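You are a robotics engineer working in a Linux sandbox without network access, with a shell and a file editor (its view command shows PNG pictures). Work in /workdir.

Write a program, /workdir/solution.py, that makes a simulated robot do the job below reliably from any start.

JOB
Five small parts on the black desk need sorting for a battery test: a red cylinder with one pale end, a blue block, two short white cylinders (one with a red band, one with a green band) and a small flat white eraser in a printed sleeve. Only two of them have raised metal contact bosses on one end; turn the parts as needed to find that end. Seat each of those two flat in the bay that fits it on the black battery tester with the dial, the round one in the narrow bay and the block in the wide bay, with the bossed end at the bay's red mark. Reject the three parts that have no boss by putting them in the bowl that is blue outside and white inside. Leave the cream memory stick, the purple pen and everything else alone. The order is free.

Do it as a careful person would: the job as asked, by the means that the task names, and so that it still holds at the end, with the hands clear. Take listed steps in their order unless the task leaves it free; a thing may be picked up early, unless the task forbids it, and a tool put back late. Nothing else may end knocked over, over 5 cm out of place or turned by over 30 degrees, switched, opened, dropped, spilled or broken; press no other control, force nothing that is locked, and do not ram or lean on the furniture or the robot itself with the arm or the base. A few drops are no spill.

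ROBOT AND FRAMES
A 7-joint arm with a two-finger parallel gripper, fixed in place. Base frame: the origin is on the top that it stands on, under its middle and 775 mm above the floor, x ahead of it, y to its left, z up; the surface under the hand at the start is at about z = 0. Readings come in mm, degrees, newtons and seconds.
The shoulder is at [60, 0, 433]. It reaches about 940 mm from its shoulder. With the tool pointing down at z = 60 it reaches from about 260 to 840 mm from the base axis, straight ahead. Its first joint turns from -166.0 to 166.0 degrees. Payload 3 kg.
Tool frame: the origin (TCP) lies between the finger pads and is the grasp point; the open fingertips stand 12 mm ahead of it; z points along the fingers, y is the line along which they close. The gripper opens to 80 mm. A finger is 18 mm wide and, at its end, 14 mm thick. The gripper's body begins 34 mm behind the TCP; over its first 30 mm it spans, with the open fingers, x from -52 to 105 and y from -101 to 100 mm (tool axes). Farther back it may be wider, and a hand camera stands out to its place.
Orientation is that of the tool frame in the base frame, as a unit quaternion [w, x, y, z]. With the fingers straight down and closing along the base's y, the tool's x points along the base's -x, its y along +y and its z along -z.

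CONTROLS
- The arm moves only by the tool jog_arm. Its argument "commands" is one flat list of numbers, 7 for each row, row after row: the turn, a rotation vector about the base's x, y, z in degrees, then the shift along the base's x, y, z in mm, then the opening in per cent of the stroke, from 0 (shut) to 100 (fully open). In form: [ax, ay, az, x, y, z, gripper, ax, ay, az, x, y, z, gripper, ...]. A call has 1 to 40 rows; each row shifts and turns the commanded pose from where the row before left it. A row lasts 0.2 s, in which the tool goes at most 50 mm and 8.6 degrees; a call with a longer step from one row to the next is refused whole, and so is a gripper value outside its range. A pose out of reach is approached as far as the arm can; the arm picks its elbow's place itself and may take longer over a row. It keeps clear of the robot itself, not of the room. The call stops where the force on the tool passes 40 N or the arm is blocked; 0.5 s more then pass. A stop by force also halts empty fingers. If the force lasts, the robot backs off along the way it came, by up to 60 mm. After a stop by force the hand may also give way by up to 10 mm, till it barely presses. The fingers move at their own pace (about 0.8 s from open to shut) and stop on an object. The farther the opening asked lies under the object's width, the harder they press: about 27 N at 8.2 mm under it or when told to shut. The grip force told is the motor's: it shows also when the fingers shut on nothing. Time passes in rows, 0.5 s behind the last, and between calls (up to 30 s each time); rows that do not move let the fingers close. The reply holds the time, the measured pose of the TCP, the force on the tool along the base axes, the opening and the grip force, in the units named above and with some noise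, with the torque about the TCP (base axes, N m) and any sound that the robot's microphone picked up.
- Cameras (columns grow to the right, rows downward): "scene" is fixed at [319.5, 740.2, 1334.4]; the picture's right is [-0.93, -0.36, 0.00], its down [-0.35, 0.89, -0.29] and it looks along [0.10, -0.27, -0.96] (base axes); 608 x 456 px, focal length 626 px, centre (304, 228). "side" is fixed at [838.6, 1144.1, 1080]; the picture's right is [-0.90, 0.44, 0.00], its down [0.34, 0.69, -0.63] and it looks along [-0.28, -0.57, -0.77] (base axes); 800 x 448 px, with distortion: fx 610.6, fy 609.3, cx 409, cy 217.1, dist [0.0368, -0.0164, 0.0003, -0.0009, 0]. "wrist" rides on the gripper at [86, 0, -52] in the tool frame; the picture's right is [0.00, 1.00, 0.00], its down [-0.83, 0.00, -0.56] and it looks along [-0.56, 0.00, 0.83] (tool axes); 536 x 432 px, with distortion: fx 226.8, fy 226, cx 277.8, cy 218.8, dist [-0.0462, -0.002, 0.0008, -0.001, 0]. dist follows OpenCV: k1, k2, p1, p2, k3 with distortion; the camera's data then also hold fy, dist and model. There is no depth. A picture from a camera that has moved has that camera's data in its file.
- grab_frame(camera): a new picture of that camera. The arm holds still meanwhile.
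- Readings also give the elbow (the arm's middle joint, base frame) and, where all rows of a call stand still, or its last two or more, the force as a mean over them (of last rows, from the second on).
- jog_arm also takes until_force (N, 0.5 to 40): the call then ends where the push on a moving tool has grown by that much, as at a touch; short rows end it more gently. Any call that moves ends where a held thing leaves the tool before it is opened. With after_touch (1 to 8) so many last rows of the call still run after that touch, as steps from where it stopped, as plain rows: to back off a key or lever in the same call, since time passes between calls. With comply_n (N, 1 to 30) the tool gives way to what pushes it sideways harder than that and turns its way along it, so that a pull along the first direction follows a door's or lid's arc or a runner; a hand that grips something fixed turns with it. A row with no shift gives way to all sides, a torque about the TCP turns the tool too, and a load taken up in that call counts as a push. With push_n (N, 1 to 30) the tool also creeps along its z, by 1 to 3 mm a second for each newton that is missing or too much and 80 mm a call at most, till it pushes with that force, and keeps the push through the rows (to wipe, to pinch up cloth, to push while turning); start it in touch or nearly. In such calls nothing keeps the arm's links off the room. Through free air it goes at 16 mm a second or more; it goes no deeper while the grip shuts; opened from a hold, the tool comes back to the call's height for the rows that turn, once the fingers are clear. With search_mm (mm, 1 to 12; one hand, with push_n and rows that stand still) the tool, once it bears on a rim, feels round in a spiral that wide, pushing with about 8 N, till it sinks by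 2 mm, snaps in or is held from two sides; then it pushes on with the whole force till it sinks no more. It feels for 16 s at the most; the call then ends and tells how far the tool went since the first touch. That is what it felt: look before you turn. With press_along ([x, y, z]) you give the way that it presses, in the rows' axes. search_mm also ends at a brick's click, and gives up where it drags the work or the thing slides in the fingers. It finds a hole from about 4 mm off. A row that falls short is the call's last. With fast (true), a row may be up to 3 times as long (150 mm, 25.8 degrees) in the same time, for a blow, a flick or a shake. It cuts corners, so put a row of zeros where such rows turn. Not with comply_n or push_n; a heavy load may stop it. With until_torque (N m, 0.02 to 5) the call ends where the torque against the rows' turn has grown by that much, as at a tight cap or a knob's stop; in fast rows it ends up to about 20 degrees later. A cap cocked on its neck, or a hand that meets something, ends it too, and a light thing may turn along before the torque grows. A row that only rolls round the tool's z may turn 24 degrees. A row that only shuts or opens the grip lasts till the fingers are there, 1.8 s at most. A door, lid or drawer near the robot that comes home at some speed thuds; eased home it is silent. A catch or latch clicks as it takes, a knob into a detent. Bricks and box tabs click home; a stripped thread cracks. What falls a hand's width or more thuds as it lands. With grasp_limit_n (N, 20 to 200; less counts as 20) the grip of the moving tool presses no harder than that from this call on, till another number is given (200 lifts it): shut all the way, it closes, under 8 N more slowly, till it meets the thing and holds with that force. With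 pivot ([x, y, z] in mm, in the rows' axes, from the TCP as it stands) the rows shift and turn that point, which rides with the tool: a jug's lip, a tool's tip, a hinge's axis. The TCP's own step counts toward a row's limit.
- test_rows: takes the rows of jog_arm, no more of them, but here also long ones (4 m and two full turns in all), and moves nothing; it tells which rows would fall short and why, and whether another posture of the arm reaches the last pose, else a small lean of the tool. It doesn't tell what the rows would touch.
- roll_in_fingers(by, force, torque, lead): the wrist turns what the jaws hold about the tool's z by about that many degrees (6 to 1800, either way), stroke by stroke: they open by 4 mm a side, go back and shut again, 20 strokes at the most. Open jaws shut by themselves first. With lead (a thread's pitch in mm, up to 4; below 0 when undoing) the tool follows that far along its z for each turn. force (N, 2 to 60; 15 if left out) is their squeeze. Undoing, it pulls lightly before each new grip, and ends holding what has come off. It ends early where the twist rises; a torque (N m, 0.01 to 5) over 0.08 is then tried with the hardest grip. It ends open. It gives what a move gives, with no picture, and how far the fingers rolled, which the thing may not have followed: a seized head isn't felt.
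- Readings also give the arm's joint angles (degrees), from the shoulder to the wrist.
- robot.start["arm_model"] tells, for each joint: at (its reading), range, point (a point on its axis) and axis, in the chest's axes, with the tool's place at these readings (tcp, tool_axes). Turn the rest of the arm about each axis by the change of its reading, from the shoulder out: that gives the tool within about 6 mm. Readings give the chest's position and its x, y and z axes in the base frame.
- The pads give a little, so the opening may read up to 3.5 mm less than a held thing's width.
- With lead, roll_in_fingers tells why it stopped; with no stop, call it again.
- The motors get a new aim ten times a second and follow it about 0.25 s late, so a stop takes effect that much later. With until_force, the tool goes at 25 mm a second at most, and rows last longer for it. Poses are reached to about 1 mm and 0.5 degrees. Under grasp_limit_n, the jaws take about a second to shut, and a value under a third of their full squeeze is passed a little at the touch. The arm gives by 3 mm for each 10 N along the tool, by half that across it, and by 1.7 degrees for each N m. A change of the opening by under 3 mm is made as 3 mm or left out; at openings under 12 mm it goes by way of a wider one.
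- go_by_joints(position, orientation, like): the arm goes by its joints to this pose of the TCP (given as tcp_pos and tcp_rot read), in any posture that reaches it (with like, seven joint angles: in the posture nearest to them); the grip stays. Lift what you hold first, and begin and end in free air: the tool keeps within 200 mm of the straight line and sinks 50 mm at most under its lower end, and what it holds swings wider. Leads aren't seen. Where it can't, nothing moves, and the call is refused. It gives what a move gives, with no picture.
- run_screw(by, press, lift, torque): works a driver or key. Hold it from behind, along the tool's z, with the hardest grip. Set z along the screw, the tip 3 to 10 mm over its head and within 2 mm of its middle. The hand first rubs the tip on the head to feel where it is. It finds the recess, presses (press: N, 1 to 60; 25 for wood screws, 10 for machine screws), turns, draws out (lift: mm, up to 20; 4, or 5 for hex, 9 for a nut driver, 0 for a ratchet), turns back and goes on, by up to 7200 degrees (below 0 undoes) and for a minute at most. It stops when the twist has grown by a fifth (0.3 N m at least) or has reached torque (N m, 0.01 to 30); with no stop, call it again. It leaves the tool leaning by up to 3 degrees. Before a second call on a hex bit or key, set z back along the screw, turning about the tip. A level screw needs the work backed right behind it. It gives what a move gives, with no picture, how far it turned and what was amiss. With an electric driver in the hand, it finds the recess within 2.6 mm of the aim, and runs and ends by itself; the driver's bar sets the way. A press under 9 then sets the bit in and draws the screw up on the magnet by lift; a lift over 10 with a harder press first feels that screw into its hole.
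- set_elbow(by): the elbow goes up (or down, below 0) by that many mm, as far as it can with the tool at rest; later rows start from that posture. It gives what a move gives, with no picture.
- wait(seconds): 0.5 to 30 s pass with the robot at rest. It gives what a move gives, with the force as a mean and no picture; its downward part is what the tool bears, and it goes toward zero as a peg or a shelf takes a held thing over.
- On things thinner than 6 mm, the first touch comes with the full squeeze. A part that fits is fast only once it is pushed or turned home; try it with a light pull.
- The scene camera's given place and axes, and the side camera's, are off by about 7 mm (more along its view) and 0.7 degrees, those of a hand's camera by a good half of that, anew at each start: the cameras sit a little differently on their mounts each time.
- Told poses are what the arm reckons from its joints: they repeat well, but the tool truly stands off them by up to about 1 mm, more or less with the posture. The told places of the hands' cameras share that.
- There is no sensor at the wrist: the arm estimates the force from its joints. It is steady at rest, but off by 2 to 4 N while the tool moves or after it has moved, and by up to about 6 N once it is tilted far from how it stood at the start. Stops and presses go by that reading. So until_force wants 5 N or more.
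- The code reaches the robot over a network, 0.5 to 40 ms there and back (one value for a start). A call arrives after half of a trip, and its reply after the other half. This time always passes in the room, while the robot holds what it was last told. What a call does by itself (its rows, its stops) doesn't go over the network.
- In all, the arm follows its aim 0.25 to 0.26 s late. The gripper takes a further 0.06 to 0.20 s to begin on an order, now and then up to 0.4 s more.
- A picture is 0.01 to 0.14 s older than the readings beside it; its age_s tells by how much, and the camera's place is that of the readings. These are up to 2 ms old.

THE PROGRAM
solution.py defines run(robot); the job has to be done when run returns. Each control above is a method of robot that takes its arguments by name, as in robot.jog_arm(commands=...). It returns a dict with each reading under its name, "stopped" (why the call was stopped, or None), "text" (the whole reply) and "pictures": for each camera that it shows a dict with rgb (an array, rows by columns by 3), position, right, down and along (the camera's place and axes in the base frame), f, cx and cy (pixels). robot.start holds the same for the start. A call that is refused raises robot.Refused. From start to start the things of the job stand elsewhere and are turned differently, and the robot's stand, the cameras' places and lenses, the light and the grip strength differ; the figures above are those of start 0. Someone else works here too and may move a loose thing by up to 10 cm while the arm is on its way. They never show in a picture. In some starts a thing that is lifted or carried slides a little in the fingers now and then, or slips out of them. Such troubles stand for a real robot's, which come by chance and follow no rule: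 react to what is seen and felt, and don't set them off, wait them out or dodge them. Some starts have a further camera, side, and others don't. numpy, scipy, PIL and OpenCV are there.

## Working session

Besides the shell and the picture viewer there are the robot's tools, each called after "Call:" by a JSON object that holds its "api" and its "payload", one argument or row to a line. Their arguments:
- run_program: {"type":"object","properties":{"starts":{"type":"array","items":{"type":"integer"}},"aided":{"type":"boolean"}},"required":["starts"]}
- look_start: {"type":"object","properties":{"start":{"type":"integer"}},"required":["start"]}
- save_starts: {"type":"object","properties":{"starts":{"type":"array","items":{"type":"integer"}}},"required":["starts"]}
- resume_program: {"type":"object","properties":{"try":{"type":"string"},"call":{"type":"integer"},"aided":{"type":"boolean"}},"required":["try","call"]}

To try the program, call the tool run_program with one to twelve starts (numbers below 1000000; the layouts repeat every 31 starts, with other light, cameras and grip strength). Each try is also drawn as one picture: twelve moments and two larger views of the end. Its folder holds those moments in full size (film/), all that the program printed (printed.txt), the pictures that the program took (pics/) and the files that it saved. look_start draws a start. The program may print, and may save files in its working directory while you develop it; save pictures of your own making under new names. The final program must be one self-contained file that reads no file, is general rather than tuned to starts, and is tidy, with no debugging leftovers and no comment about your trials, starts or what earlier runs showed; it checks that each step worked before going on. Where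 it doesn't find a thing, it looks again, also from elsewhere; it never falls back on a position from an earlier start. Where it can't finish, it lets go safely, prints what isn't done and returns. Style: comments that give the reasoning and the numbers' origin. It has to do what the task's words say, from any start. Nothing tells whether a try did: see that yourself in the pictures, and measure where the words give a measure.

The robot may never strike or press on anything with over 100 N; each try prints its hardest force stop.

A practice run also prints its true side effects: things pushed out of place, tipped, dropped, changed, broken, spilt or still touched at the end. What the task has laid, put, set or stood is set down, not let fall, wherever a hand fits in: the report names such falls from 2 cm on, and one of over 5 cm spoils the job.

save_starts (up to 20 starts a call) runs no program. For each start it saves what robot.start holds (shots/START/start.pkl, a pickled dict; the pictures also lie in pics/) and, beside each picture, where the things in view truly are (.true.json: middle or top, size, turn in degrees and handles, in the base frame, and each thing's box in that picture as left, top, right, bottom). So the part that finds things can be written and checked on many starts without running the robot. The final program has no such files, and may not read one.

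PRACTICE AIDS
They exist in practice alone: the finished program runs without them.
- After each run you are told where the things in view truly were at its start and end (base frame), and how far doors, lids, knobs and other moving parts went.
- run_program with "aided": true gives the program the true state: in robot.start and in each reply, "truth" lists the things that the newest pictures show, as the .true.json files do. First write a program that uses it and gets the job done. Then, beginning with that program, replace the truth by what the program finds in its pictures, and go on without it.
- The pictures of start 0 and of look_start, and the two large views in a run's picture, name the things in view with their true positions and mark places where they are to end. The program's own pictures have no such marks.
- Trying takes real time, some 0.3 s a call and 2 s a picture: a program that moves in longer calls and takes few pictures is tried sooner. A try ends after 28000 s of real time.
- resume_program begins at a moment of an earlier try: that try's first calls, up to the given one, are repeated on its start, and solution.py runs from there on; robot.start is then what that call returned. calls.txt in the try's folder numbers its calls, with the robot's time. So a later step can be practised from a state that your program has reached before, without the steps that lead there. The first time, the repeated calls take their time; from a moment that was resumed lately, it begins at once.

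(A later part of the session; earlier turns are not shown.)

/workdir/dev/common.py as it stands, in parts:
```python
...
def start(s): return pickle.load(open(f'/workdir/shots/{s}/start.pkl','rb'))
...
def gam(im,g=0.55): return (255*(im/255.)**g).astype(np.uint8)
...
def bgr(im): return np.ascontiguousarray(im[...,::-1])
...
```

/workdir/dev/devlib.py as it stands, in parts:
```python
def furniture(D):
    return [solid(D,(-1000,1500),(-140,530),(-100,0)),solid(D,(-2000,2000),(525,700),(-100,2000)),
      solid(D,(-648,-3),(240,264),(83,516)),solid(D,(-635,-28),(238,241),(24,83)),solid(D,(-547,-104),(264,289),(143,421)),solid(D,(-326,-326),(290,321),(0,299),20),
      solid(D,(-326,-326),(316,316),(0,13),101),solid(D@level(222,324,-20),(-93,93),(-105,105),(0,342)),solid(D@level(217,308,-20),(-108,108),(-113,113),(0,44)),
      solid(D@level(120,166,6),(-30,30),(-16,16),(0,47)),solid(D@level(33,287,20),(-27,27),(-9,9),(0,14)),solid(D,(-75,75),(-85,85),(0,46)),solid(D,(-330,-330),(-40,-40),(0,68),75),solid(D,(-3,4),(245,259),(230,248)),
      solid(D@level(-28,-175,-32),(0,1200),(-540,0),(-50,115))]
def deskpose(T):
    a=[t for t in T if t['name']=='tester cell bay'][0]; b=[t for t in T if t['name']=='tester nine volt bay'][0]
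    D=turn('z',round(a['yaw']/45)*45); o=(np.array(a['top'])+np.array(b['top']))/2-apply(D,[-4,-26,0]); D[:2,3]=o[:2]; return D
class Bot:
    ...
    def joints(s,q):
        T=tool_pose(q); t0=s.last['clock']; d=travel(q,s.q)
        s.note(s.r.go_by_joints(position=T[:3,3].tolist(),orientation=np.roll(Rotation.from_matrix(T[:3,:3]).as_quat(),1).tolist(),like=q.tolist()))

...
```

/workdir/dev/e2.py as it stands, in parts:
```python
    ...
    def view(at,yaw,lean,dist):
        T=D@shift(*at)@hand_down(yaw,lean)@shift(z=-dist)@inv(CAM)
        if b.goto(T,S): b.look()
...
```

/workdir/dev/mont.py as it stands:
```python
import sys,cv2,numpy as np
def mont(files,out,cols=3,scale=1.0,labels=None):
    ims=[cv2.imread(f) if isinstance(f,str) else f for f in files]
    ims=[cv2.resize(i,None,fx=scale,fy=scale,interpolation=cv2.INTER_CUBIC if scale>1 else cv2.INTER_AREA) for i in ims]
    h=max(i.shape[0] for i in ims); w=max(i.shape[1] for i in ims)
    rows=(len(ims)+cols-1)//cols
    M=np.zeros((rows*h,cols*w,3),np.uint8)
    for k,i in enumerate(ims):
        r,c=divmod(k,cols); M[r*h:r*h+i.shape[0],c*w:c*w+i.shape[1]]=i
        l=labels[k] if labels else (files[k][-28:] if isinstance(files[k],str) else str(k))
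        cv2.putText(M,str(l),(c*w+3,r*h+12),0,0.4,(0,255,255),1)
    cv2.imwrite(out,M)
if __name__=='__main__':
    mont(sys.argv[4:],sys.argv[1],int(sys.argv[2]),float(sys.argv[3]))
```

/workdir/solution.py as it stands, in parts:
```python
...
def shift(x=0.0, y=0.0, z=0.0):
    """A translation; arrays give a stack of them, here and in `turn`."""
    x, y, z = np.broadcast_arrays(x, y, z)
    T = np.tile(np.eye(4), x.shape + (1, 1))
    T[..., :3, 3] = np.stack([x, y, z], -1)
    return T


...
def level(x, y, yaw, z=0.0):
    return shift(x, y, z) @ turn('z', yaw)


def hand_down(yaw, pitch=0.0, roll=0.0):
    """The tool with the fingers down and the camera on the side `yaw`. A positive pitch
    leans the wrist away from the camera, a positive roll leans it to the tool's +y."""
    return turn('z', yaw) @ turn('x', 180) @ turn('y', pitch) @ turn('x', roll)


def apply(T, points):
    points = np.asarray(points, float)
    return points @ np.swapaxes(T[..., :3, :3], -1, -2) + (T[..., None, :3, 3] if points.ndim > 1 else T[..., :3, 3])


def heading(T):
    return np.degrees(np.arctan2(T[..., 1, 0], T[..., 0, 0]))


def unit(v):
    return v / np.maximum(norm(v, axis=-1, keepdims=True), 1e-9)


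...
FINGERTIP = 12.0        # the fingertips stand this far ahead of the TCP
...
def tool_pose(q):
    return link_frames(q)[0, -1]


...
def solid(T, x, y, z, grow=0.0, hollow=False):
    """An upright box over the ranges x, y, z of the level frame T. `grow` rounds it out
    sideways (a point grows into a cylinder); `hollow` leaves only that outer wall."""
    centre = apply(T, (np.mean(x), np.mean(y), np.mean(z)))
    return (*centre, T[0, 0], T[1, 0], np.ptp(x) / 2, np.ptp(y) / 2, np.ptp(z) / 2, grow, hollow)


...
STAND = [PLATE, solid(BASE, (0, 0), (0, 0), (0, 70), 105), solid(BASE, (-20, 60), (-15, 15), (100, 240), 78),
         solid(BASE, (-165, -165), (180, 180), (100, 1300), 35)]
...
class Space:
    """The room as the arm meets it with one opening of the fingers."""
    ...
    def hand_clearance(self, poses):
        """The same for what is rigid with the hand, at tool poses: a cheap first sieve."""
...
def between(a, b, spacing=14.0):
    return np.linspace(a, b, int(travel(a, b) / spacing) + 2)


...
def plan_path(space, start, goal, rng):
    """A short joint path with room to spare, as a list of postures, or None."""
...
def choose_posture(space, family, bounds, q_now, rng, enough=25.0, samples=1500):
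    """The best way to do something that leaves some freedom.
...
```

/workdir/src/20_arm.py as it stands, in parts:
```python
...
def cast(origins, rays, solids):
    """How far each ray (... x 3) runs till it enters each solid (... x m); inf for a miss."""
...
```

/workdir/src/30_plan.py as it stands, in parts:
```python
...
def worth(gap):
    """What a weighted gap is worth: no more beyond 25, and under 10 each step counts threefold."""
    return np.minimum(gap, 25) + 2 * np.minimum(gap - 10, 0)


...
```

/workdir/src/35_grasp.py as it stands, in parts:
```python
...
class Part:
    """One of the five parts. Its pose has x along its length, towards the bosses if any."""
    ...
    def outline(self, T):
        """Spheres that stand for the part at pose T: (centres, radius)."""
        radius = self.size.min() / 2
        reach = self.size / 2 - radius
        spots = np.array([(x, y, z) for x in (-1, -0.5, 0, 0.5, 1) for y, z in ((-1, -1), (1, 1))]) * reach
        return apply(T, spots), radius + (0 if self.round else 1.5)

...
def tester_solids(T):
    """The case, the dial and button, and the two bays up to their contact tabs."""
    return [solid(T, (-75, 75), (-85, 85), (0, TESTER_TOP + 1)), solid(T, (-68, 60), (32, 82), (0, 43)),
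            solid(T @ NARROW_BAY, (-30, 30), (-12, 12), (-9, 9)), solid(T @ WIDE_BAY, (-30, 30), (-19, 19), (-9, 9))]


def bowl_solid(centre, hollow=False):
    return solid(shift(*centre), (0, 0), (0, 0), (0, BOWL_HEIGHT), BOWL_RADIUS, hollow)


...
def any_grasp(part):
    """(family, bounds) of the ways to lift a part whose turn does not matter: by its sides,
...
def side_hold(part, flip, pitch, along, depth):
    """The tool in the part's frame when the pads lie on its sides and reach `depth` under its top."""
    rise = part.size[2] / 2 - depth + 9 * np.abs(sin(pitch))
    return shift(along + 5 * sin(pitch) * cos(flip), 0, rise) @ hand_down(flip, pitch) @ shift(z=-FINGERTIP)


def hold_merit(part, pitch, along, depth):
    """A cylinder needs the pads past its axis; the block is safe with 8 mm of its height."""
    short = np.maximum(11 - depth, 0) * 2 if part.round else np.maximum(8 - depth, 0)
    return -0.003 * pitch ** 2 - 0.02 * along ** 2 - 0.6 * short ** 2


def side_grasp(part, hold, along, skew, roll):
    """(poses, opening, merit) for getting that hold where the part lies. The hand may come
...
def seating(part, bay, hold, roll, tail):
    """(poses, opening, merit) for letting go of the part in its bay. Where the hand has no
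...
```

```bash
cd /workdir; cat > src/40_camera.py <<'E'
# ======================================================================================
# Pictures.
# ======================================================================================

class Picture:
    """One picture with its camera. `pose` has x to the right, y down and z along the view."""

    def __init__(self, data, correction=np.eye(4)):
        self.rgb = np.asarray(data['rgb'], np.float32)[..., :3]
        self.told = shift(*data['position'])
        axes = np.array([data['right'], data['down'], data['along']], float).T
        self.told[:3, :3] = Rotation.from_matrix(axes).as_matrix()
        self.pose = self.told @ correction
        self.focal = np.array([data['f'], data.get('fy', data['f'])], float)
        self.centre = np.array([data['cx'], data['cy']], float)
        self.dist = np.array(data.get('dist', [0] * 5), float)
        self.size = np.array(self.rgb.shape[1::-1])
        self.posture, self.opening = None, 80.0     # how the arm stood

    @property
    def place(self):
        return self.pose[:3, 3]

    def project(self, points, pose=None):
        """Pixels (... x 2) of points; those behind or far beside the camera land far outside."""
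        pose = self.pose if pose is None else pose
        p = (np.asarray(points, float) - pose[:3, 3]) @ pose[:3, :3]
        depth = np.maximum(p[..., 2], 1e-3)
        x, y = p[..., 0] / depth, p[..., 1] / depth
        k1, k2, p1, p2, k3 = self.dist
        r2 = np.minimum(x * x + y * y, 3.0)
        gain = 1 + r2 * (k1 + r2 * (k2 + r2 * k3))
        x, y = np.clip(x, -9, 9), np.clip(y, -9, 9)
        return np.stack([x * gain + 2 * p1 * x * y + p2 * (r2 + 2 * x * x),
                         y * gain + 2 * p2 * x * y + p1 * (r2 + 2 * y * y)], -1) * self.focal + self.centre

    def rays(self, pixels):
        pixels = np.asarray(pixels, float)
        K = np.array([[self.focal[0], 0, self.centre[0]], [0, self.focal[1], self.centre[1]], [0, 0, 1]])
        flat = cv2.undistortPointsIter(pixels.reshape(-1, 1, 2), K, self.dist, None, None, (3, 20, 1e-7))[:, 0]
        return unit(np.c_[flat, np.ones(len(flat))] @ self.pose[:3, :3].T).reshape(pixels.shape[:-1] + (3,))

    def on_level(self, pixels, z):
        rays = self.rays(pixels)
        return self.place + rays * ((z - self.place[2]) / np.minimum(rays[..., 2:], -1e-3))

    def inside(self, pixels, border=2):
        return ((pixels >= border) & (pixels <= self.size - 1 - border)).all(-1)


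def in_sight(places, points, solids):
    """Whether no solid lies between each place and each point; both broadcast as ... x 3."""
    way = points - places
    return cast(places, unit(way), solids).min(-1) > norm(way, axis=-1) - 6


def viewing(mount, spots, solids, distance, yaw=(-180, 180), slant=15):
    """(family, bounds) of hand poses whose camera shows the spots from about that distance,
    no more than about `slant` off the vertical, in the part of its picture above the fingers."""
    target = spots.mean(0)

    def family(x):
        yaw, pitch, roll, u, v, far = x.T
        camera = hand_down(yaw, pitch, roll) @ mount
        way = (camera[:, :3, :3] @ unit(np.c_[u, v, np.ones(len(x))])[..., None])[..., 0]
        camera[:, :3, 3] = target - way * (far * distance)[:, None]
        p = apply(inv(camera), spots)
        framed = (np.abs(p[..., 0]) < p[..., 2]) & (p[..., 1] > -0.85 * p[..., 2]) & (p[..., 1] < 0.28 * p[..., 2])
        seen = (framed & in_sight(camera[:, None, :3, 3], spots, solids)).mean(1)
        lean = np.degrees(np.arccos(-way[:, 2]))
        merit = 60 * (seen - 1) - 0.01 * np.maximum(lean - slant, 0) ** 2 - 30 * np.log(far) ** 2
        return (camera @ inv(mount))[:, None], np.full(len(x), LOOKING), merit - 0.001 * (pitch ** 2 + 3 * roll ** 2)

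    return family, [yaw, (-15, 55), (-30, 30), (-0.4, 0.4), (-0.55, 0.1), (0.75, 1.8)]


LOOKING = 40.0      # the fingers' opening while they are not needed
E
cat > src/70_motion.py <<'E'
# ======================================================================================
# Moving the arm.
# ======================================================================================

class Trouble(Exception):
    """A step did not work; the caller tries again or gives it up."""


class Arm:
    def __init__(self, robot):
        self.robot = robot
        self.rng = np.random.default_rng(1)
        self.note(robot.start)
        self.asked = self.width     # the opening last asked for, in mm

    def note(self, reply):
        self.q = np.array(reply['joint angles'], float)
        self.pose = shift(*reply['tcp_pos'])
        self.pose[:3, :3] = Rotation.from_quat(np.roll(reply['tcp_rot'], -1)).as_matrix()
        self.width = float(reply['width'])
        return reply

    def rows(self, target, step):
        """Rows that lead straight to the target, `step` mm or 4 degrees at a time."""
        twist = np.degrees(Rotation.from_matrix(target[:3, :3] @ self.pose[:3, :3].T).as_rotvec())
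        way = target[:3, 3] - self.pose[:3, 3]
        count = int(np.clip(np.ceil(max(norm(way) / step, norm(twist) / 4)), 1, 40))
        return [float(v) for v in (*twist / count, *way / count, self.asked / 0.8)] * count

    def can_jog(self, target):
        return 'fall short' not in self.robot.test_rows(commands=self.rows(target, 10))['text']

    def jog(self, target, step=10, feel=None):
        """Go straight to a pose nearby; with `feel`, stop at a touch of that many newtons.
        Returns how many mm are missing."""
        options = {'until_force': feel} if feel else {}
        self.note(self.robot.jog_arm(commands=self.rows(target, step), **options))
        return norm(self.pose[:3, 3] - target[:3, 3])

    def grip(self, opening):
        self.asked = float(np.clip(opening, 0, 80))
        self.note(self.robot.jog_arm(commands=[0, 0, 0, 0, 0, 0, self.asked / 0.8]))

    def step_to(self, q):
        T = tool_pose(q)
        orientation = np.roll(Rotation.from_matrix(T[:3, :3]).as_quat(), 1)
        reply = self.note(self.robot.go_by_joints(position=T[:3, 3].tolist(), orientation=orientation.tolist(),
                                                  like=q.tolist()))
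        if reply['stopped']:
            raise Trouble(f"the arm was stopped: {reply['stopped']}")

    def go(self, space, goal, check=None):
        """Go to a posture on a planned path, in pieces short enough for the robot to take
        each as a straight line of its joints. `check` is called after every piece."""
        for _ in range(4):
            path = plan_path(space, self.q, goal, self.rng)
            if path is None:
                break
            try:
                for a, b in zip(path, path[1:]):
                    for q in between(a, b, 330)[1:]:
                        self.step_to(q)
                        if check:
                            check()
                return
            except self.robot.Refused as refusal:
                print('DEV refused', refusal, self.q.round(), q.round())
        raise Trouble('no clear way found')
E
cd dev; cat > e4.py <<'E'
import pickle,time
def run(robot):
    np.set_printoptions(suppress=True,linewidth=200)
    arm=Arm(robot); rng=arm.rng; known={}; log=[]
    def absorb(T,tag):
        for t in T:
            n=t['name']
            if n=='cartridge fuse':
                o=[k for k in known if k.startswith('fuse')]
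                d=[norm(np.subtract(known[k]['centre'],t['centre'])) for k in o]
                if len(o)==2 or (o and min(d)<3): n=o[int(np.argmin(d))]
                else: n='fuse%d'%len(o)
                if held[0] and held[0].name.startswith('fuse') and norm(t['centre']-arm.pose[:3,3])<30: n=held[0].name
            if n in known and 'centre' in t and norm(np.subtract(known[n]['centre'],t['centre']))>2 and not (held[0] and held[0].name==n) and t['centre'][2]<30: print('MOVED',tag,n,known[n]['centre'],t['centre'],t.get('yaw'),t.get('tilt'))
            known[n]=t
    held=[None]
    absorb(robot.start['truth'],'start')
    mount=inv(arm.pose)@Picture(robot.start['pictures']['wrist']).pose
    def snap(tag,cam='wrist'):
        r=robot.grab_frame(camera=cam); absorb(r['truth'],tag)
        log.append(dict(tag=tag,cam=cam,pic=r['pictures'][cam],truth=r['truth'],q=arm.q,tool=arm.pose,width=arm.width,held=held[0] and held[0].name))
    D=deskpose(robot.start['truth']); F=furniture(D); desk=F[0]; F=F[1:11]+F[13:]+STAND
    layer=solid(D,(-1000,350),(-140,530),(0,15))
    P={'aa cell':Part('aa cell',(49,14,14),True,NARROW_BAY),'nine volt battery':Part('nine volt battery',(48,26,17),False,WIDE_BAY),'fuse0':Part('fuse0',(38,10,10),True),'fuse1':Part('fuse1',(38,10,10),True),'eraser':Part('eraser',(37,13,7),False)}
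    def upd():
        for n,p in P.items():
            if n in known: t=known[n]; p.pose=level(*t['centre'][:2],t['yaw']-(0 if n=='eraser' else 90),p.size[2]/2)
    def bowl(h=False): return bowl_solid([*known['cereal bowl']['centre'][:2],0] if 'cereal bowl' in known else apply(D,[-330,-40,0]),h)
    def world(): return F+[bowl()]+tester_solids(D)
    def look(tag,at,r,dist,**kw):
        g=np.array([(x,y,0) for x in (-1,0,1) for y in (-1,0,1)])*[*r,0]
        sp=Space(world()+[layer],LOOKING)
        c=choose_posture(sp,*viewing(mount,apply(D,g+at),F,dist,**kw),arm.q,rng,600,2)
        arm.go(sp,c.posture); snap(tag)
    def pick(p,c):
        arm.grip(c.opening); arm.go(Space(world()+[layer],c.opening),c.posture); old=p.pose; snap('hover '+p.name); upd()
        if norm(old[:3,3]-p.pose[:3,3])>3: return False
        m=arm.jog(c.poses[-1],4,8); arm.grip(0); w=arm.width; held[0]=p; snap('gripped '+p.name); arm.jog(c.poses[0],8); snap('lifted '+p.name)
        print(p.name,'x',c.x.round(1),'gap',round(c.gap),'miss',round(m,1),'width',w,arm.width); return True
    try:
        arm.grip(LOOKING)
        look('survey',(-130,60,0),(180,140),380); snap('scene','scene')
        y=heading(D)
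        for k,(yaw,dist) in enumerate(((180,200),(90,140),(-170,140),(0,170))):
            look('cal%d'%k,(0,5,37),(50,55),dist,yaw=(y+yaw-40,y+yaw+40),slant=25)
        if 'eraser' not in known: look('behind',(-120,350,0),(110,50),330)
        if 'eraser' not in known: look('under',(-20,230,0),(70,60),250)
        upd()
        for n in ('fuse0','fuse1','eraser','aa cell','nine volt battery'):
          p=P[n]
          for attempt in range(3):
            upd(); others=[o.solid() for o in P.values() if o is not p and not o.done]
            look('close '+n,apply(inv(D),p.pose[:3,3]),(25,25),170); upd()
            sp=Space(world()+others,0,supports=[desk])
            if p.bay is None:
                c=choose_posture(sp,*any_grasp(p),arm.q,rng,3000)
                if not pick(p,c): continue
                H=inv(c.poses[-1])@p.pose; load=p.outline(H); w=arm.width
                def fam(x):
                    T=shift(*known['cereal bowl']['centre'][:2],0)@shift(x[:,2],x[:,3],BOWL_HEIGHT+5-34+FINGERTIP-12+x[:,4])@hand_down(x[:,0],x[:,1])
                    return np.stack([shift(z=60)@T,T],1),np.full(len(x),w+10),-x[:,4]*2-.01*(x[:,2]**2+x[:,3]**2)
                c=choose_posture(Space(F+tester_solids(D)+[bowl(True)],0,load,[desk]),fam,[(-180,180),(-10,10),(-15,15),(-15,15),(0,10)],arm.q,rng,500,3)
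                arm.go(Space(world()+[layer],w,load),c.posture); snap('over bowl '+n)
                if arm.width<3: print('lost',n); held[0]=None; snap('scene','scene'); continue
                m=arm.jog(c.poses[-1],5,8); arm.grip(w+10); arm.jog(c.poses[0]); held[0]=None; known.pop(n) if n=='eraser' else None; snap('dropped '+n); print('  bowl',c.x.round(1),round(c.gap),round(m,1)); p.done=True; break
            ss=Space(F+[desk,bowl()],0,supports=tester_solids(D)); best=None
            for flip in (0,180):
                def fam(x):
                    pitch,along,depth,roll,tail,skew,pr=x.T
                    h=side_hold(p,flip,pitch,along,depth); a,o,m=side_grasp(p,h,along,skew,pr); b,o2,m2=seating(p,D@p.bay,h,roll,tail)
                    return b,o2,m2+m+hold_merit(p,pitch,along,depth)+worth(sp.hand_clearance(a[:,-1],o))
                r=30 if p.round else 12
                c=choose_posture(ss,fam,[(-30,40),(-18,18),(8.5,12.5) if p.round else (4,12),(-r,r),(-12,12),(-50,50),(-12,12)],arm.q,rng,3000)
                pitch,along,depth=c.x[:3]; h=side_hold(p,flip,pitch,along,depth)
                c2=choose_posture(sp,lambda x: side_grasp(p,h,along,*x.T),[(-50,50),(-12,12)],c.posture,rng,300,3)
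                if best is None or c.score+c2.score>best[0]: best=(c.score+c2.score,c,c2,h,flip)
            _,c,c2,h,flip=best
            if not pick(p,c2): continue
            w=arm.width
            arm.go(Space(world()+[layer],w,p.outline(inv(h))),c.posture); snap('over bay '+n)
            if arm.width<3: print('lost',n); held[0]=None; snap('scene','scene'); continue
            exp=(arm.pose@inv(h))[:3,3]; err=known[n]['centre']-exp; err[2]=0
            T=shift(*-err)@c.poses[-1]; ok=arm.can_jog(T)
            m=arm.jog(shift(z=8)@T,5,8); snap('low bay '+n); m=arm.jog(T,2,8); arm.grip(c.opening); held[0]=None; snap('released '+n); arm.jog(c.poses[0],6); snap('seated '+n)
            t=known[n]; print('  seat',flip,c.x.round(1),round(c.gap),'err',err.round(1),ok,'miss',round(m,1),'->',apply(inv(D@p.bay),t['centre']).round(1),t['yaw']-heading(D),t['tilt']); p.done=True; break
        look('end tester',(0,5,37),(50,55),180); look('end bowl',(-330,-40,10),(30,30),200)
    finally:
        pickle.dump(dict(log=log,start={k:v for k,v in robot.start.items()}),open('log.pkl','wb'))
E
python3 - <<'E'
s=open('mk.py').read()
print(s)
E
python3 mk.py 70 devlib.py e4.py; python3 -c "import ast;ast.parse(open('/workdir/solution.py').read())"
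```

```text
import sys,load
open('/workdir/solution.py','w').write(load.source(sys.argv[1])+'\n'+'\n'.join(open(f).read() for f in sys.argv[2:]))
```

Call:
{"api": "run_program", "payload": {
  "starts": [3],
  "aided": true
}}

```text
start 3: the program ran to its end; ended at 182 s after 122 calls; force stops 0; side effects: none; picture: runs/011_start3/film.png
truly, at the start (base frame, mm): aa cell middle [314.0, 353.0, 7.0], turned 25.0 degrees; tester cell bay top [222.0, 231.0, 37.0], turned -135.0 degrees; nine volt battery middle [354.0, 252.0, 9.0], turned 65.0 degrees; tester nine volt bay top [171.0, 180.0, 37.0], turned -135.0 degrees; cartridge fuse middle [382.0, 325.0, 5.0], turned -135.0 degrees; cereal bowl middle [417.0, 446.0, 34.0], turned -135.0 degrees; cartridge fuse middle [230.0, 340.0, 5.0], turned -115.0 degrees; eraser middle [511.0, 14.0, 4.0], turned -117.0 degrees; pen middle [441.0, 248.0, 5.0], turned -129.0 degrees; sticky note middle [552.0, 185.0, 62.0], turned -135.0 degrees; sticky note middle [484.0, 118.0, 70.0], turned -135.0 degrees; white charging cord middle [521.0, 247.0, 2.0]; sticky note middle [428.0, 62.0, 69.0], turned -135.0 degrees; battery tester middle [212.0, 184.0, 23.0], turned -135.0 degrees; sticky note middle [672.0, 306.0, 62.0], turned -135.0 degrees; battery tester button middle [215.0, 113.0, 38.0], slid to -0.0 (shut 0.0, open 3.0)
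truly, at the end (base frame, mm): aa cell middle [222.0, 230.0, 46.0], turned -134.0 degrees; tester cell bay top [222.0, 231.0, 37.0], turned -135.0 degrees; nine volt battery middle [171.0, 181.0, 48.0], turned -135.0 degrees; tester nine volt bay top [171.0, 180.0, 37.0], turned -135.0 degrees; cartridge fuse middle [403.0, 425.0, 13.0], turned 55.0 degrees; cereal bowl middle [417.0, 446.0, 34.0], turned -135.0 degrees; cartridge fuse middle [417.0, 444.0, 13.0], turned 177.0 degrees; eraser middle [435.0, 444.0, 12.0], turned 91.0 degrees; pen middle [441.0, 248.0, 5.0], turned -129.0 degrees; white charging cord middle [521.0, 247.0, 2.0]; sticky note middle [552.0, 185.0, 62.0], turned -135.0 degrees; sticky note middle [484.0, 118.0, 70.0], turned -135.0 degrees; middle desk drawer middle [463.0, 409.0, -89.0], slid to 0.0 (shut 0.0, open 312.0); battery tester middle [212.0, 184.0, 23.0], turned -135.0 degrees; sticky note middle [428.0, 62.0, 69.0], turned -135.0 degrees; sticky note middle [672.0, 306.0, 62.0], turned -135.0 degrees
truly, parts that move: battery tester button slides from 0 (shut) to 3 (open) mm: -0 at the start, -0 to -0 on the way, -0 at the end; camera record button slides from 0 (shut) to 3 (open) mm: -0 at the start, -0 to -0 on the way, -0 at the end; right desk drawer slides from 0 (shut) to 312 (open) mm: 0 at the start, 0 to 0 on the way, 0 at the end; battery tester needle turns from 0 (shut) to 76 (open) degrees: -0 at the start, -0 to -0 on the way, -0 at the end; middle desk drawer slides from 0 (shut) to 312 (open) mm: 0 at the start, 0 to 0 on the way, 0 at the end
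0] [417.0, 444.0, 13.0] 177.0 90
MOVED low bay aa cell fuse0 [417.0, 444.0, 13.0] [403.0, 425.0, 13.0] 55.0 90
MOVED low bay aa cell fuse0 [403.0, 425.0, 13.0] [417.0, 444.0, 13.0] 177.0 90
MOVED released aa cell fuse0 [417.0, 444.0, 13.0] [403.0, 425.0, 13.0] 55.0 90
MOVED released aa cell fuse0 [403.0, 425.0, 13.0] [417.0, 444.0, 13.0] 177.0 90
MOVED seated aa cell fuse0 [417.0, 444.0, 13.0] [403.0, 425.0, 13.0] 55.0 90
MOVED seated aa cell fuse0 [403.0, 425.0, 13.0] [417.0, 444.0, 13.0] 177.0 90
  seat 0 [-11.6   0.1  10.6  13.1 -11.5 -27.3  -0.8] 25 err [ 1.  -0.2  0. ] True miss 0.9 -> [-0.7  0.6  9. ] 1.0 90
MOVED close nine volt battery fuse0 [417.0, 444.0, 13.0] [403.0, 425.0, 13.0] 55.0 90
MOVED close nine volt battery fuse0 [403.0, 425.0, 13.0] [417.0, 444.0, 13.0] 177.0 90
MOVED hover nine volt battery fuse0 [417.0, 444.0, 13.0] [403.0, 425.0, 13.0] 55.0 90
MOVED hover nine volt battery fuse0 [403.0, 425.0, 13.0] [417.0, 444.0, 13.0] 177.0 90
MOVED gripped nine volt battery fuse0 [417.0, 444.0, 13.0] [403.0, 425.0, 13.0] 55.0 90
MOVED gripped nine volt battery fuse0 [403.0, 425.0, 13.0] [417.0, 444.0, 13.0] 177.0 90
MOVED lifted nine volt battery fuse0 [417.0, 444.0, 13.0] [403.0, 425.0, 13.0] 55.0 90
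MOVED lifted nine volt battery fuse0 [403.0, 425.0, 13.0] [417.0, 444.0, 13.0] 177.0 90
nine volt battery x [0.  6.2] gap 25 miss 1.2 width 24.8 24.8
MOVED over bay nine volt battery fuse0 [417.0, 444.0, 13.0] [403.0, 425.0, 13.0] 55.0 90
MOVED over bay nine volt battery fuse0 [403.0, 425.0, 13.0] [417.0, 444.0, 13.0] 177.0 90
MOVED low bay nine volt battery fuse0 [417.0, 444.0, 13.0] [403.0, 425.0, 13.0] 55.0 90
MOVED low bay nine volt battery fuse0 [403.0, 425.0, 13.0] [417.0, 444.0, 13.0] 177.0 90
MOVED released nine volt battery fuse0 [417.0, 444.0, 13.0] [403.0, 425.0, 13.0] 55.0 90
MOVED released nine volt battery fuse0 [403.0, 425.0, 13.0] [417.0, 444.0, 13.0] 177.0 90
MOVED seated nine volt battery fuse0 [417.0, 444.0, 13.0] [403.0, 425.0, 13.0] 55.0 90
MOVED seated nine volt battery fuse0 [403.0, 425.0, 13.0] [417.0, 444.0, 13.0] 177.0 90
  seat 0 [ 14.7 -14.3   4.8  12.    3.9  -0.2   3.8] 18 err [ 0.6 -0.6  0. ] True miss 1.1 -> [ 0.7 -0.6 11. ] 0.0 90
MOVED end tester fuse0 [417.0, 444.0, 13.0] [403.0, 425.0, 13.0] 55.0 90
MOVED end tester fuse0 [403.0, 425.0, 13.0] [417.0, 444.0, 13.0] 177.0 90
MOVED end bowl fuse0 [417.0, 444.0, 13.0] [403.0, 425.0, 13.0] 55.0 90
MOVED end bowl fuse0 [403.0, 425.0, 13.0] [417.0, 444.0, 13.0] 177.0 90
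```

```bash
cd /workdir; grep -v "MOVED.*fuse" runs/011_start3/printed.txt; ls runs/011_start3 runs/011_start3/pics | head -30; du -sh runs/011_start3
```

```text
fuse0 x [ 90.5 -12.3   0.5   0.4   6.6] gap 27 miss 0.5 width 37.0 37.0
  bowl [-124.9    0.1   -0.4   -0.5    2.3] 13 0.1
fuse1 x [174.2   6.8  -1.1   0.2   6.9] gap 26 miss 0.8 width 7.6 7.6
  bowl [-101.     0.1   -0.2   -0.9    1.3] 11 0.4
eraser x [-161.6   40.7    0.5    0.1    7. ] gap 24 miss 0.7 width 12.3 12.3
  bowl [-115.1   -0.    -0.1   -0.1    5.1] 19 2.0
aa cell x [-26.4  -0.2] gap 25 miss 0.6 width 12.6 12.6
  seat 0 [-11.6   0.1  10.6  13.1 -11.5 -27.3  -0.8] 25 err [ 1.  -0.2  0. ] True miss 0.9 -> [-0.7  0.6  9. ] 1.0 90
nine volt battery x [0.  6.2] gap 25 miss 1.2 width 24.8 24.8
  seat 0 [ 14.7 -14.3   4.8  12.    3.9  -0.2   3.8] 18 err [ 0.6 -0.6  0. ] True miss 1.1 -> [ 0.7 -0.6 11. ] 0.0 90
runs/011_start3:
calls.txt
film
film.png
log.pkl
pics
printed.txt
solution.py

runs/011_start3/pics:
000_scene.json
000_scene.png
000_side.json
000_side.png
000_wrist.json
000_wrist.png
003_wrist.json
003_wrist.png
004_scene.json
004_scene.png
006_wrist.json
006_wrist.png
010_wrist.json
010_wrist.png
012_wrist.json
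012_wrist.png
015_wrist.json
015_wrist.png
018_wrist.json
018_wrist.png
51M	runs/011_start3
```

View /workdir/runs/011_start3/film.png

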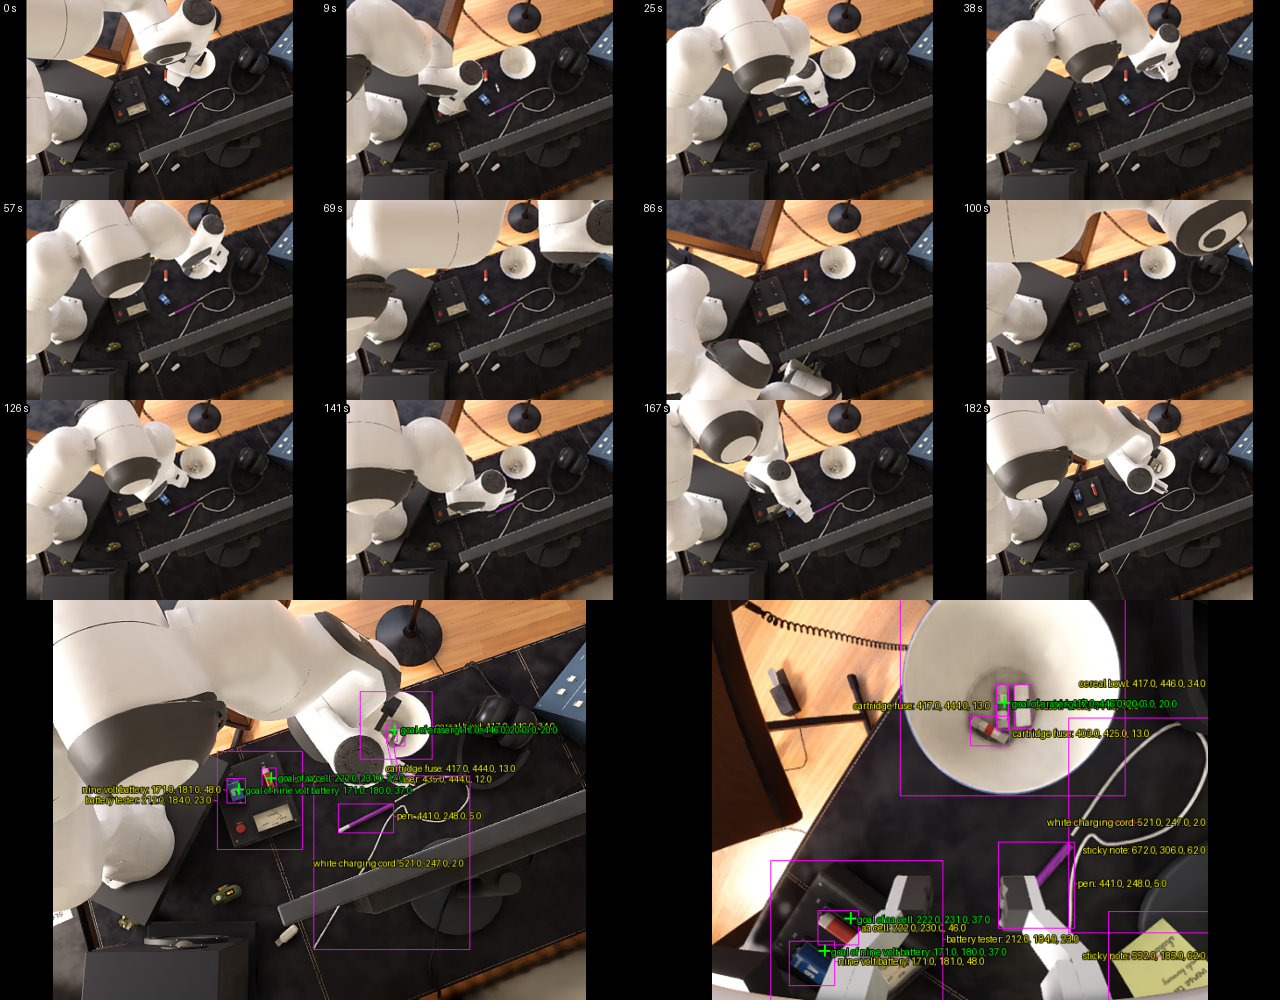

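```bash
cd /workdir/dev; cat >> common.py <<'E'
def runlog(run,s=None):
    f=glob.glob(f'/workdir/runs/{run}_start{"*" if s is None else s}/log.pkl')[0]
    return pickle.load(open(f,'rb'))
E
cat > v4.py <<'E'
from common import *
import sys
L=runlog(sys.argv[1])['log']; keys=sys.argv[2].split(',')
L=[l for l in L if any(k in l['tag'] for k in keys)]
mont([bgr(gam(l['pic']['rgb'],.8)) for l in L],'/tmp/a.png',4,float(sys.argv[3]),[l['tag'] for l in L])
E
python3 v4.py 011 "aa cell,nine,end t" 0.9
```

```text
(no output)
```

View /tmp/a.png

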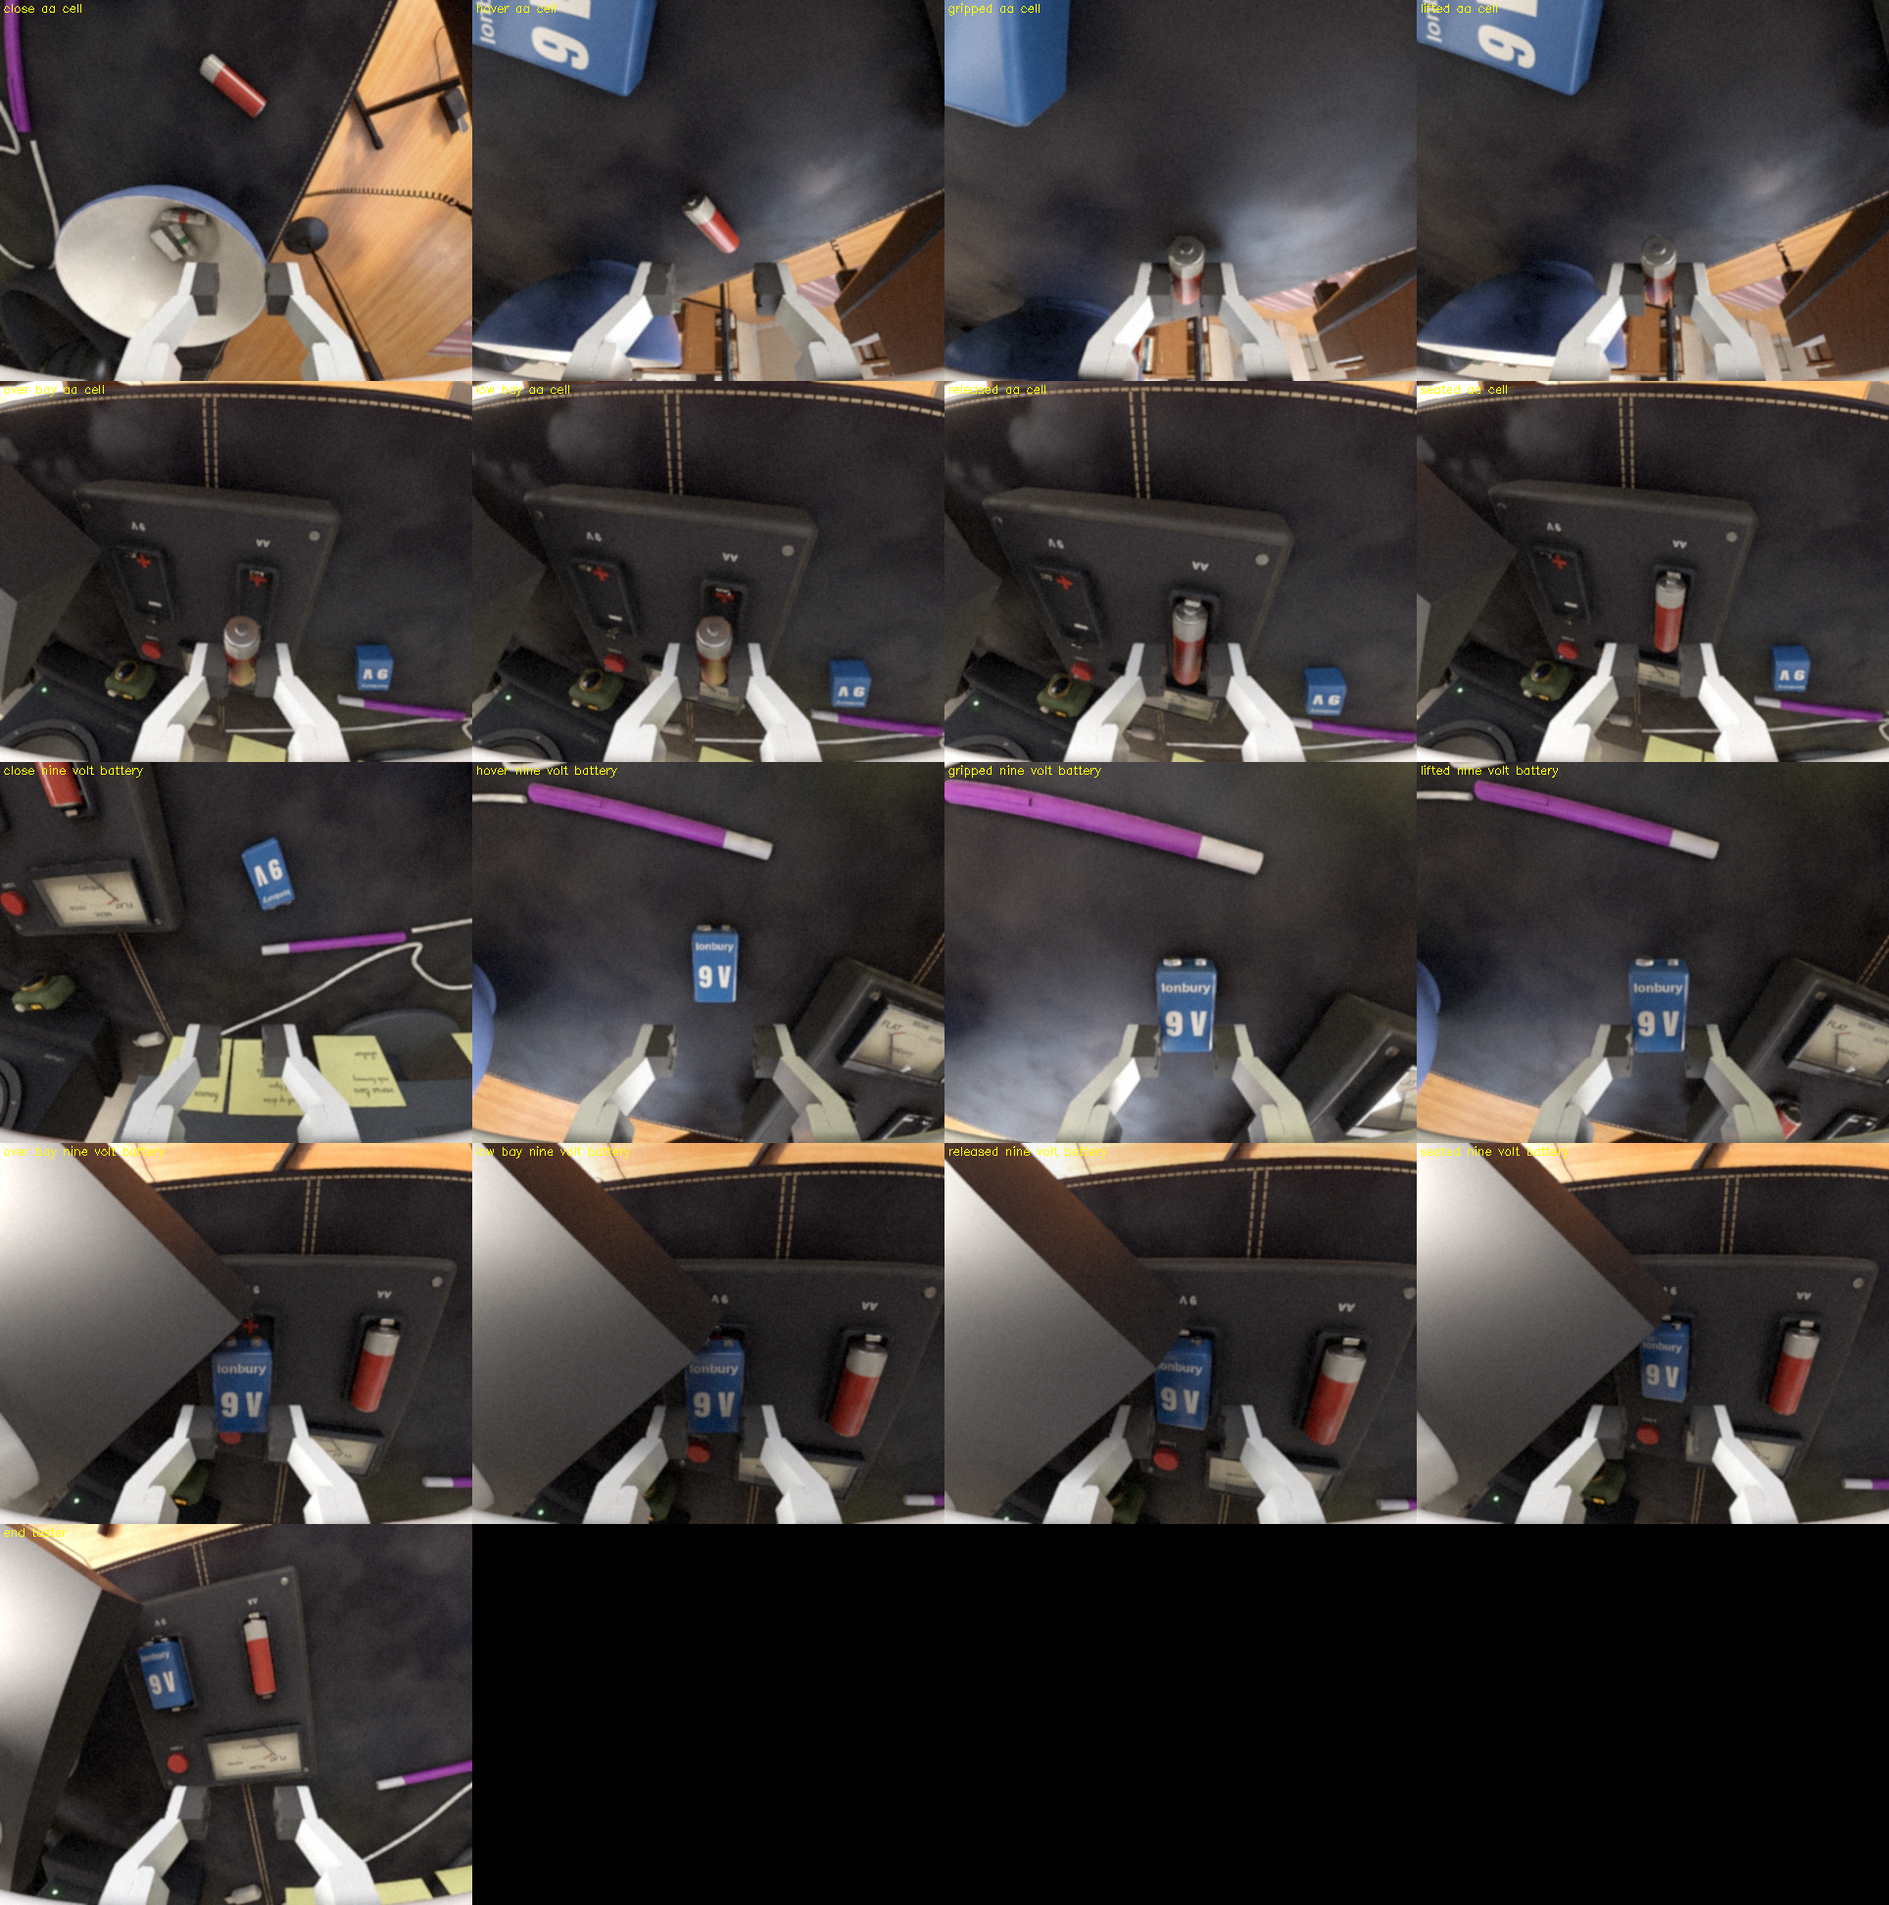

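```bash
cd /workdir/dev; python3 -c "
from common import *
L=runlog('011')['log']
for l in L:
    if 'bay' in l['tag'] or 'seated' in l['tag'] or 'rel' in l['tag']: print(l['tag'],[(t['centre'],t['foot_top_z'],t['tilt']) for t in l['truth'] if t['name'] in l['tag']])
print([t for t in L[-2]['truth'] if 'tester' in t['name']])
"
cat > e5.py <<'E'
def run(robot):
    np.set_printoptions(suppress=True,linewidth=200)
    arm=Arm(robot); D=deskpose(robot.start['truth']); F=furniture(D)+STAND; arm.grip(0)
    R=hand_down(heading(D)+180)
    sp=Space(F,0); T=D@shift(32,-26,80)@hand_down(180)
    c=choose_posture(sp,lambda x:(np.repeat(T[None,None],len(x),0),np.zeros(len(x)),np.zeros(len(x))),[(0,1)],arm.q,arm.rng,200); arm.go(sp,c.posture)
    for name,x,y,z in (('9v floor',32,-26,41),('aa walls',-40,-26,45),('top',-4,10,38),('desk',-110,0,3),('9v front tab',32,-54,49),('9v rear tab',32,2,49),('9v wall',55,-26,45)):
        arm.jog(D@shift(x,y,80)@hand_down(180)); arm.jog(D@shift(x,y,z+14)@hand_down(180),4,8); out=[]
        f0=robot.wait(seconds=0.5)['wrist_force'][2]
        for k in range(16):
            r=arm.note(robot.jog_arm(commands=[0,0,0,0,0,-0.7,0]+[0]*14)); f=r['wrist_force'][2]-f0; out.append((round(arm.pose[2,3]-12,1),round(f,1)))
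            if f>7: break
        print(name,[(float(a),b) for a,b in out[-6:]]); arm.jog(D@shift(x,y,80)@hand_down(180))
E
python3 mk.py 70 devlib.py e5.py
```

```text
over bay aa cell [([224.0, 229.0, 72.0], [60.0, 83.0], 79)]
low bay aa cell [([224.0, 230.0, 58.0], [46.0, 69.0], 78)]
released aa cell [([222.0, 230.0, 46.0], [39.0, 53.0], 90)]
seated aa cell [([222.0, 230.0, 46.0], [39.0, 53.0], 90)]
over bay nine volt battery [([173.0, 181.0, 72.0], [59.0, 85.0], 94)]
low bay nine volt battery [([171.0, 182.0, 57.0], [44.0, 70.0], 94)]
released nine volt battery [([171.0, 181.0, 48.0], [39.0, 56.0], 90)]
seated nine volt battery [([171.0, 181.0, 48.0], [39.0, 56.0], 90)]
[{'name': 'tester cell bay', 'top': [222.0, 231.0, 37.0], 'size': [16.0, 54.0], 'yaw': -135.0}, {'name': 'tester nine volt bay', 'top': [171.0, 180.0, 37.0], 'size': [29.0, 52.0], 'yaw': -135.0}, {'name': 'battery tester needle', 'centre': [266.0, 174.0, 37.0], 'moves': 'turns', 'axis': [0.0, 0.0, -1.0], 'pivot': [251.0, 176.0, 35.0], 'now': -0.0, 'shut_open': [0.0, 76.0]}, {'name': 'battery tester button', 'centre': [215.0, 113.0, 38.0], 'handles': [[215.0, 113.0, 41.0]], 'moves': 'slides', 'axis': [0.0, 0.0, -1.0], 'now': -0.0, 'shut_open': [0.0, 3.0]}, {'name': 'battery tester', 'centre': [212.0, 184.0, 23.0], 'size': [150.0, 170.0, 46.0], 'yaw': -135.0, 'tilt': 0, 'foot_top_z': [0.0, 46.0]}]
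```

Call:
{"api": "run_program", "payload": {
  "starts": [0],
  "aided": true
}}

```text
start 0: the program ran to its end; ended at 139 s after 108 calls; force stops 0; side effects: none; picture: runs/012_start0/film.png
truly, at the start (base frame, mm): aa cell middle [526.0, 565.0, 7.0], turned 25.0 degrees; tester cell bay top [434.0, 443.0, 37.0], turned -135.0 degrees; nine volt battery middle [566.0, 464.0, 9.0], turned 65.0 degrees; tester nine volt bay top [383.0, 392.0, 37.0], turned -135.0 degrees; cartridge fuse middle [595.0, 537.0, 5.0], turned -135.0 degrees; cereal bowl middle [629.0, 658.0, 34.0], turned -135.0 degrees; cartridge fuse middle [442.0, 553.0, 5.0], turned -115.0 degrees; eraser middle [562.0, 221.0, 4.0], turned -99.0 degrees; battery tester button middle [427.0, 325.0, 38.0], slid to -0.0 (shut 0.0, open 3.0); battery tester middle [424.0, 396.0, 23.0], turned -135.0 degrees; camera record button middle [451.0, 182.0, 45.0], slid to -0.0 (shut 0.0, open 3.0); sticky note middle [641.0, 274.0, 69.0], turned -135.0 degrees; pocket camera middle [456.0, 194.0, 21.0], turned -129.0 degrees; sticky note middle [696.0, 330.0, 70.0], turned -135.0 degrees; right speaker middle [496.0, 10.0, 193.0], turned -155.0 degrees; pen middle [653.0, 460.0, 5.0], turned -129.0 degrees
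truly, at the end (base frame, mm): aa cell middle [526.0, 565.0, 7.0], turned 25.0 degrees; tester cell bay top [434.0, 443.0, 37.0], turned -135.0 degrees; nine volt battery middle [566.0, 464.0, 9.0], turned 65.0 degrees; tester nine volt bay top [383.0, 392.0, 37.0], turned -135.0 degrees; cartridge fuse middle [595.0, 537.0, 5.0], turned -135.0 degrees; cereal bowl middle [629.0, 658.0, 34.0], turned -135.0 degrees; cartridge fuse middle [442.0, 553.0, 5.0], turned -115.0 degrees; eraser middle [562.0, 221.0, 4.0], turned -99.0 degrees; battery tester middle [424.0, 396.0, 23.0], turned -135.0 degrees; battery tester button middle [427.0, 325.0, 38.0], slid to -0.0 (shut 0.0, open 3.0); battery tester needle middle [478.0, 387.0, 37.0], turned to -0.0 degrees (shut 0.0, open 76.0); pocket camera middle [456.0, 194.0, 21.0], turned -129.0 degrees; camera record button middle [451.0, 182.0, 45.0], slid to -0.0 (shut 0.0, open 3.0); right desk drawer middle [296.0, 235.0, -87.0], slid to 0.0 (shut 0.0, open 312.0); sticky note middle [641.0, 274.0, 69.0], turned -135.0 degrees; pen middle [653.0, 460.0, 5.0], turned -129.0 degrees
truly, parts that move: battery tester button slides from 0 (shut) to 3 (open) mm: -0 at the start, -0 to -0 on the way, -0 at the end; camera record button slides from 0 (shut) to 3 (open) mm: -0 at the start, -0 to -0 on the way, -0 at the end; right desk drawer slides from 0 (shut) to 312 (open) mm: 0 at the start, 0 to 0 on the way, 0 at the end; middle desk drawer slides from 0 (shut) to 312 (open) mm: 0 at the start, 0 to 0 on the way, 0 at the end; battery tester needle turns from 0 (shut) to 76 (open) degrees: -0 at the start, -0 to -0 on the way, -0 at the end
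9v floor [(40.2, 0.2), (39.3, 1.1), (39.3, 3.2), (39.3, 3.2), (39.3, 5.8), (39.3, 8.4)]
aa walls [(42.7, 0.3), (42.7, 0.2), (42.6, 2.7), (42.6, 5.2), (42.6, 5.3), (42.6, 7.6)]
top [(34.4, -1.0), (34.3, 1.7), (34.3, 4.4), (34.3, 4.3), (34.3, 6.7), (34.3, 9.5)]
desk [(0.5, -0.5), (0.5, 1.3), (0.5, 3.8), (0.5, 3.8), (0.5, 6.2), (0.5, 8.6)]
9v front tab [(47.7, 0.9), (46.5, 0.7), (46.4, 3.4), (46.4, 3.4), (46.4, 6.1), (46.4, 8.8)]
9v rear tab [(47.4, -1.0), (46.4, -1.2), (46.3, 1.5), (46.3, 1.5), (46.2, 4.6), (46.2, 7.3)]
9v wall [(43.1, 0.1), (42.4, 1.1), (42.4, 3.1), (42.3, 5.9), (42.3, 5.8), (42.3, 8.5)]
```

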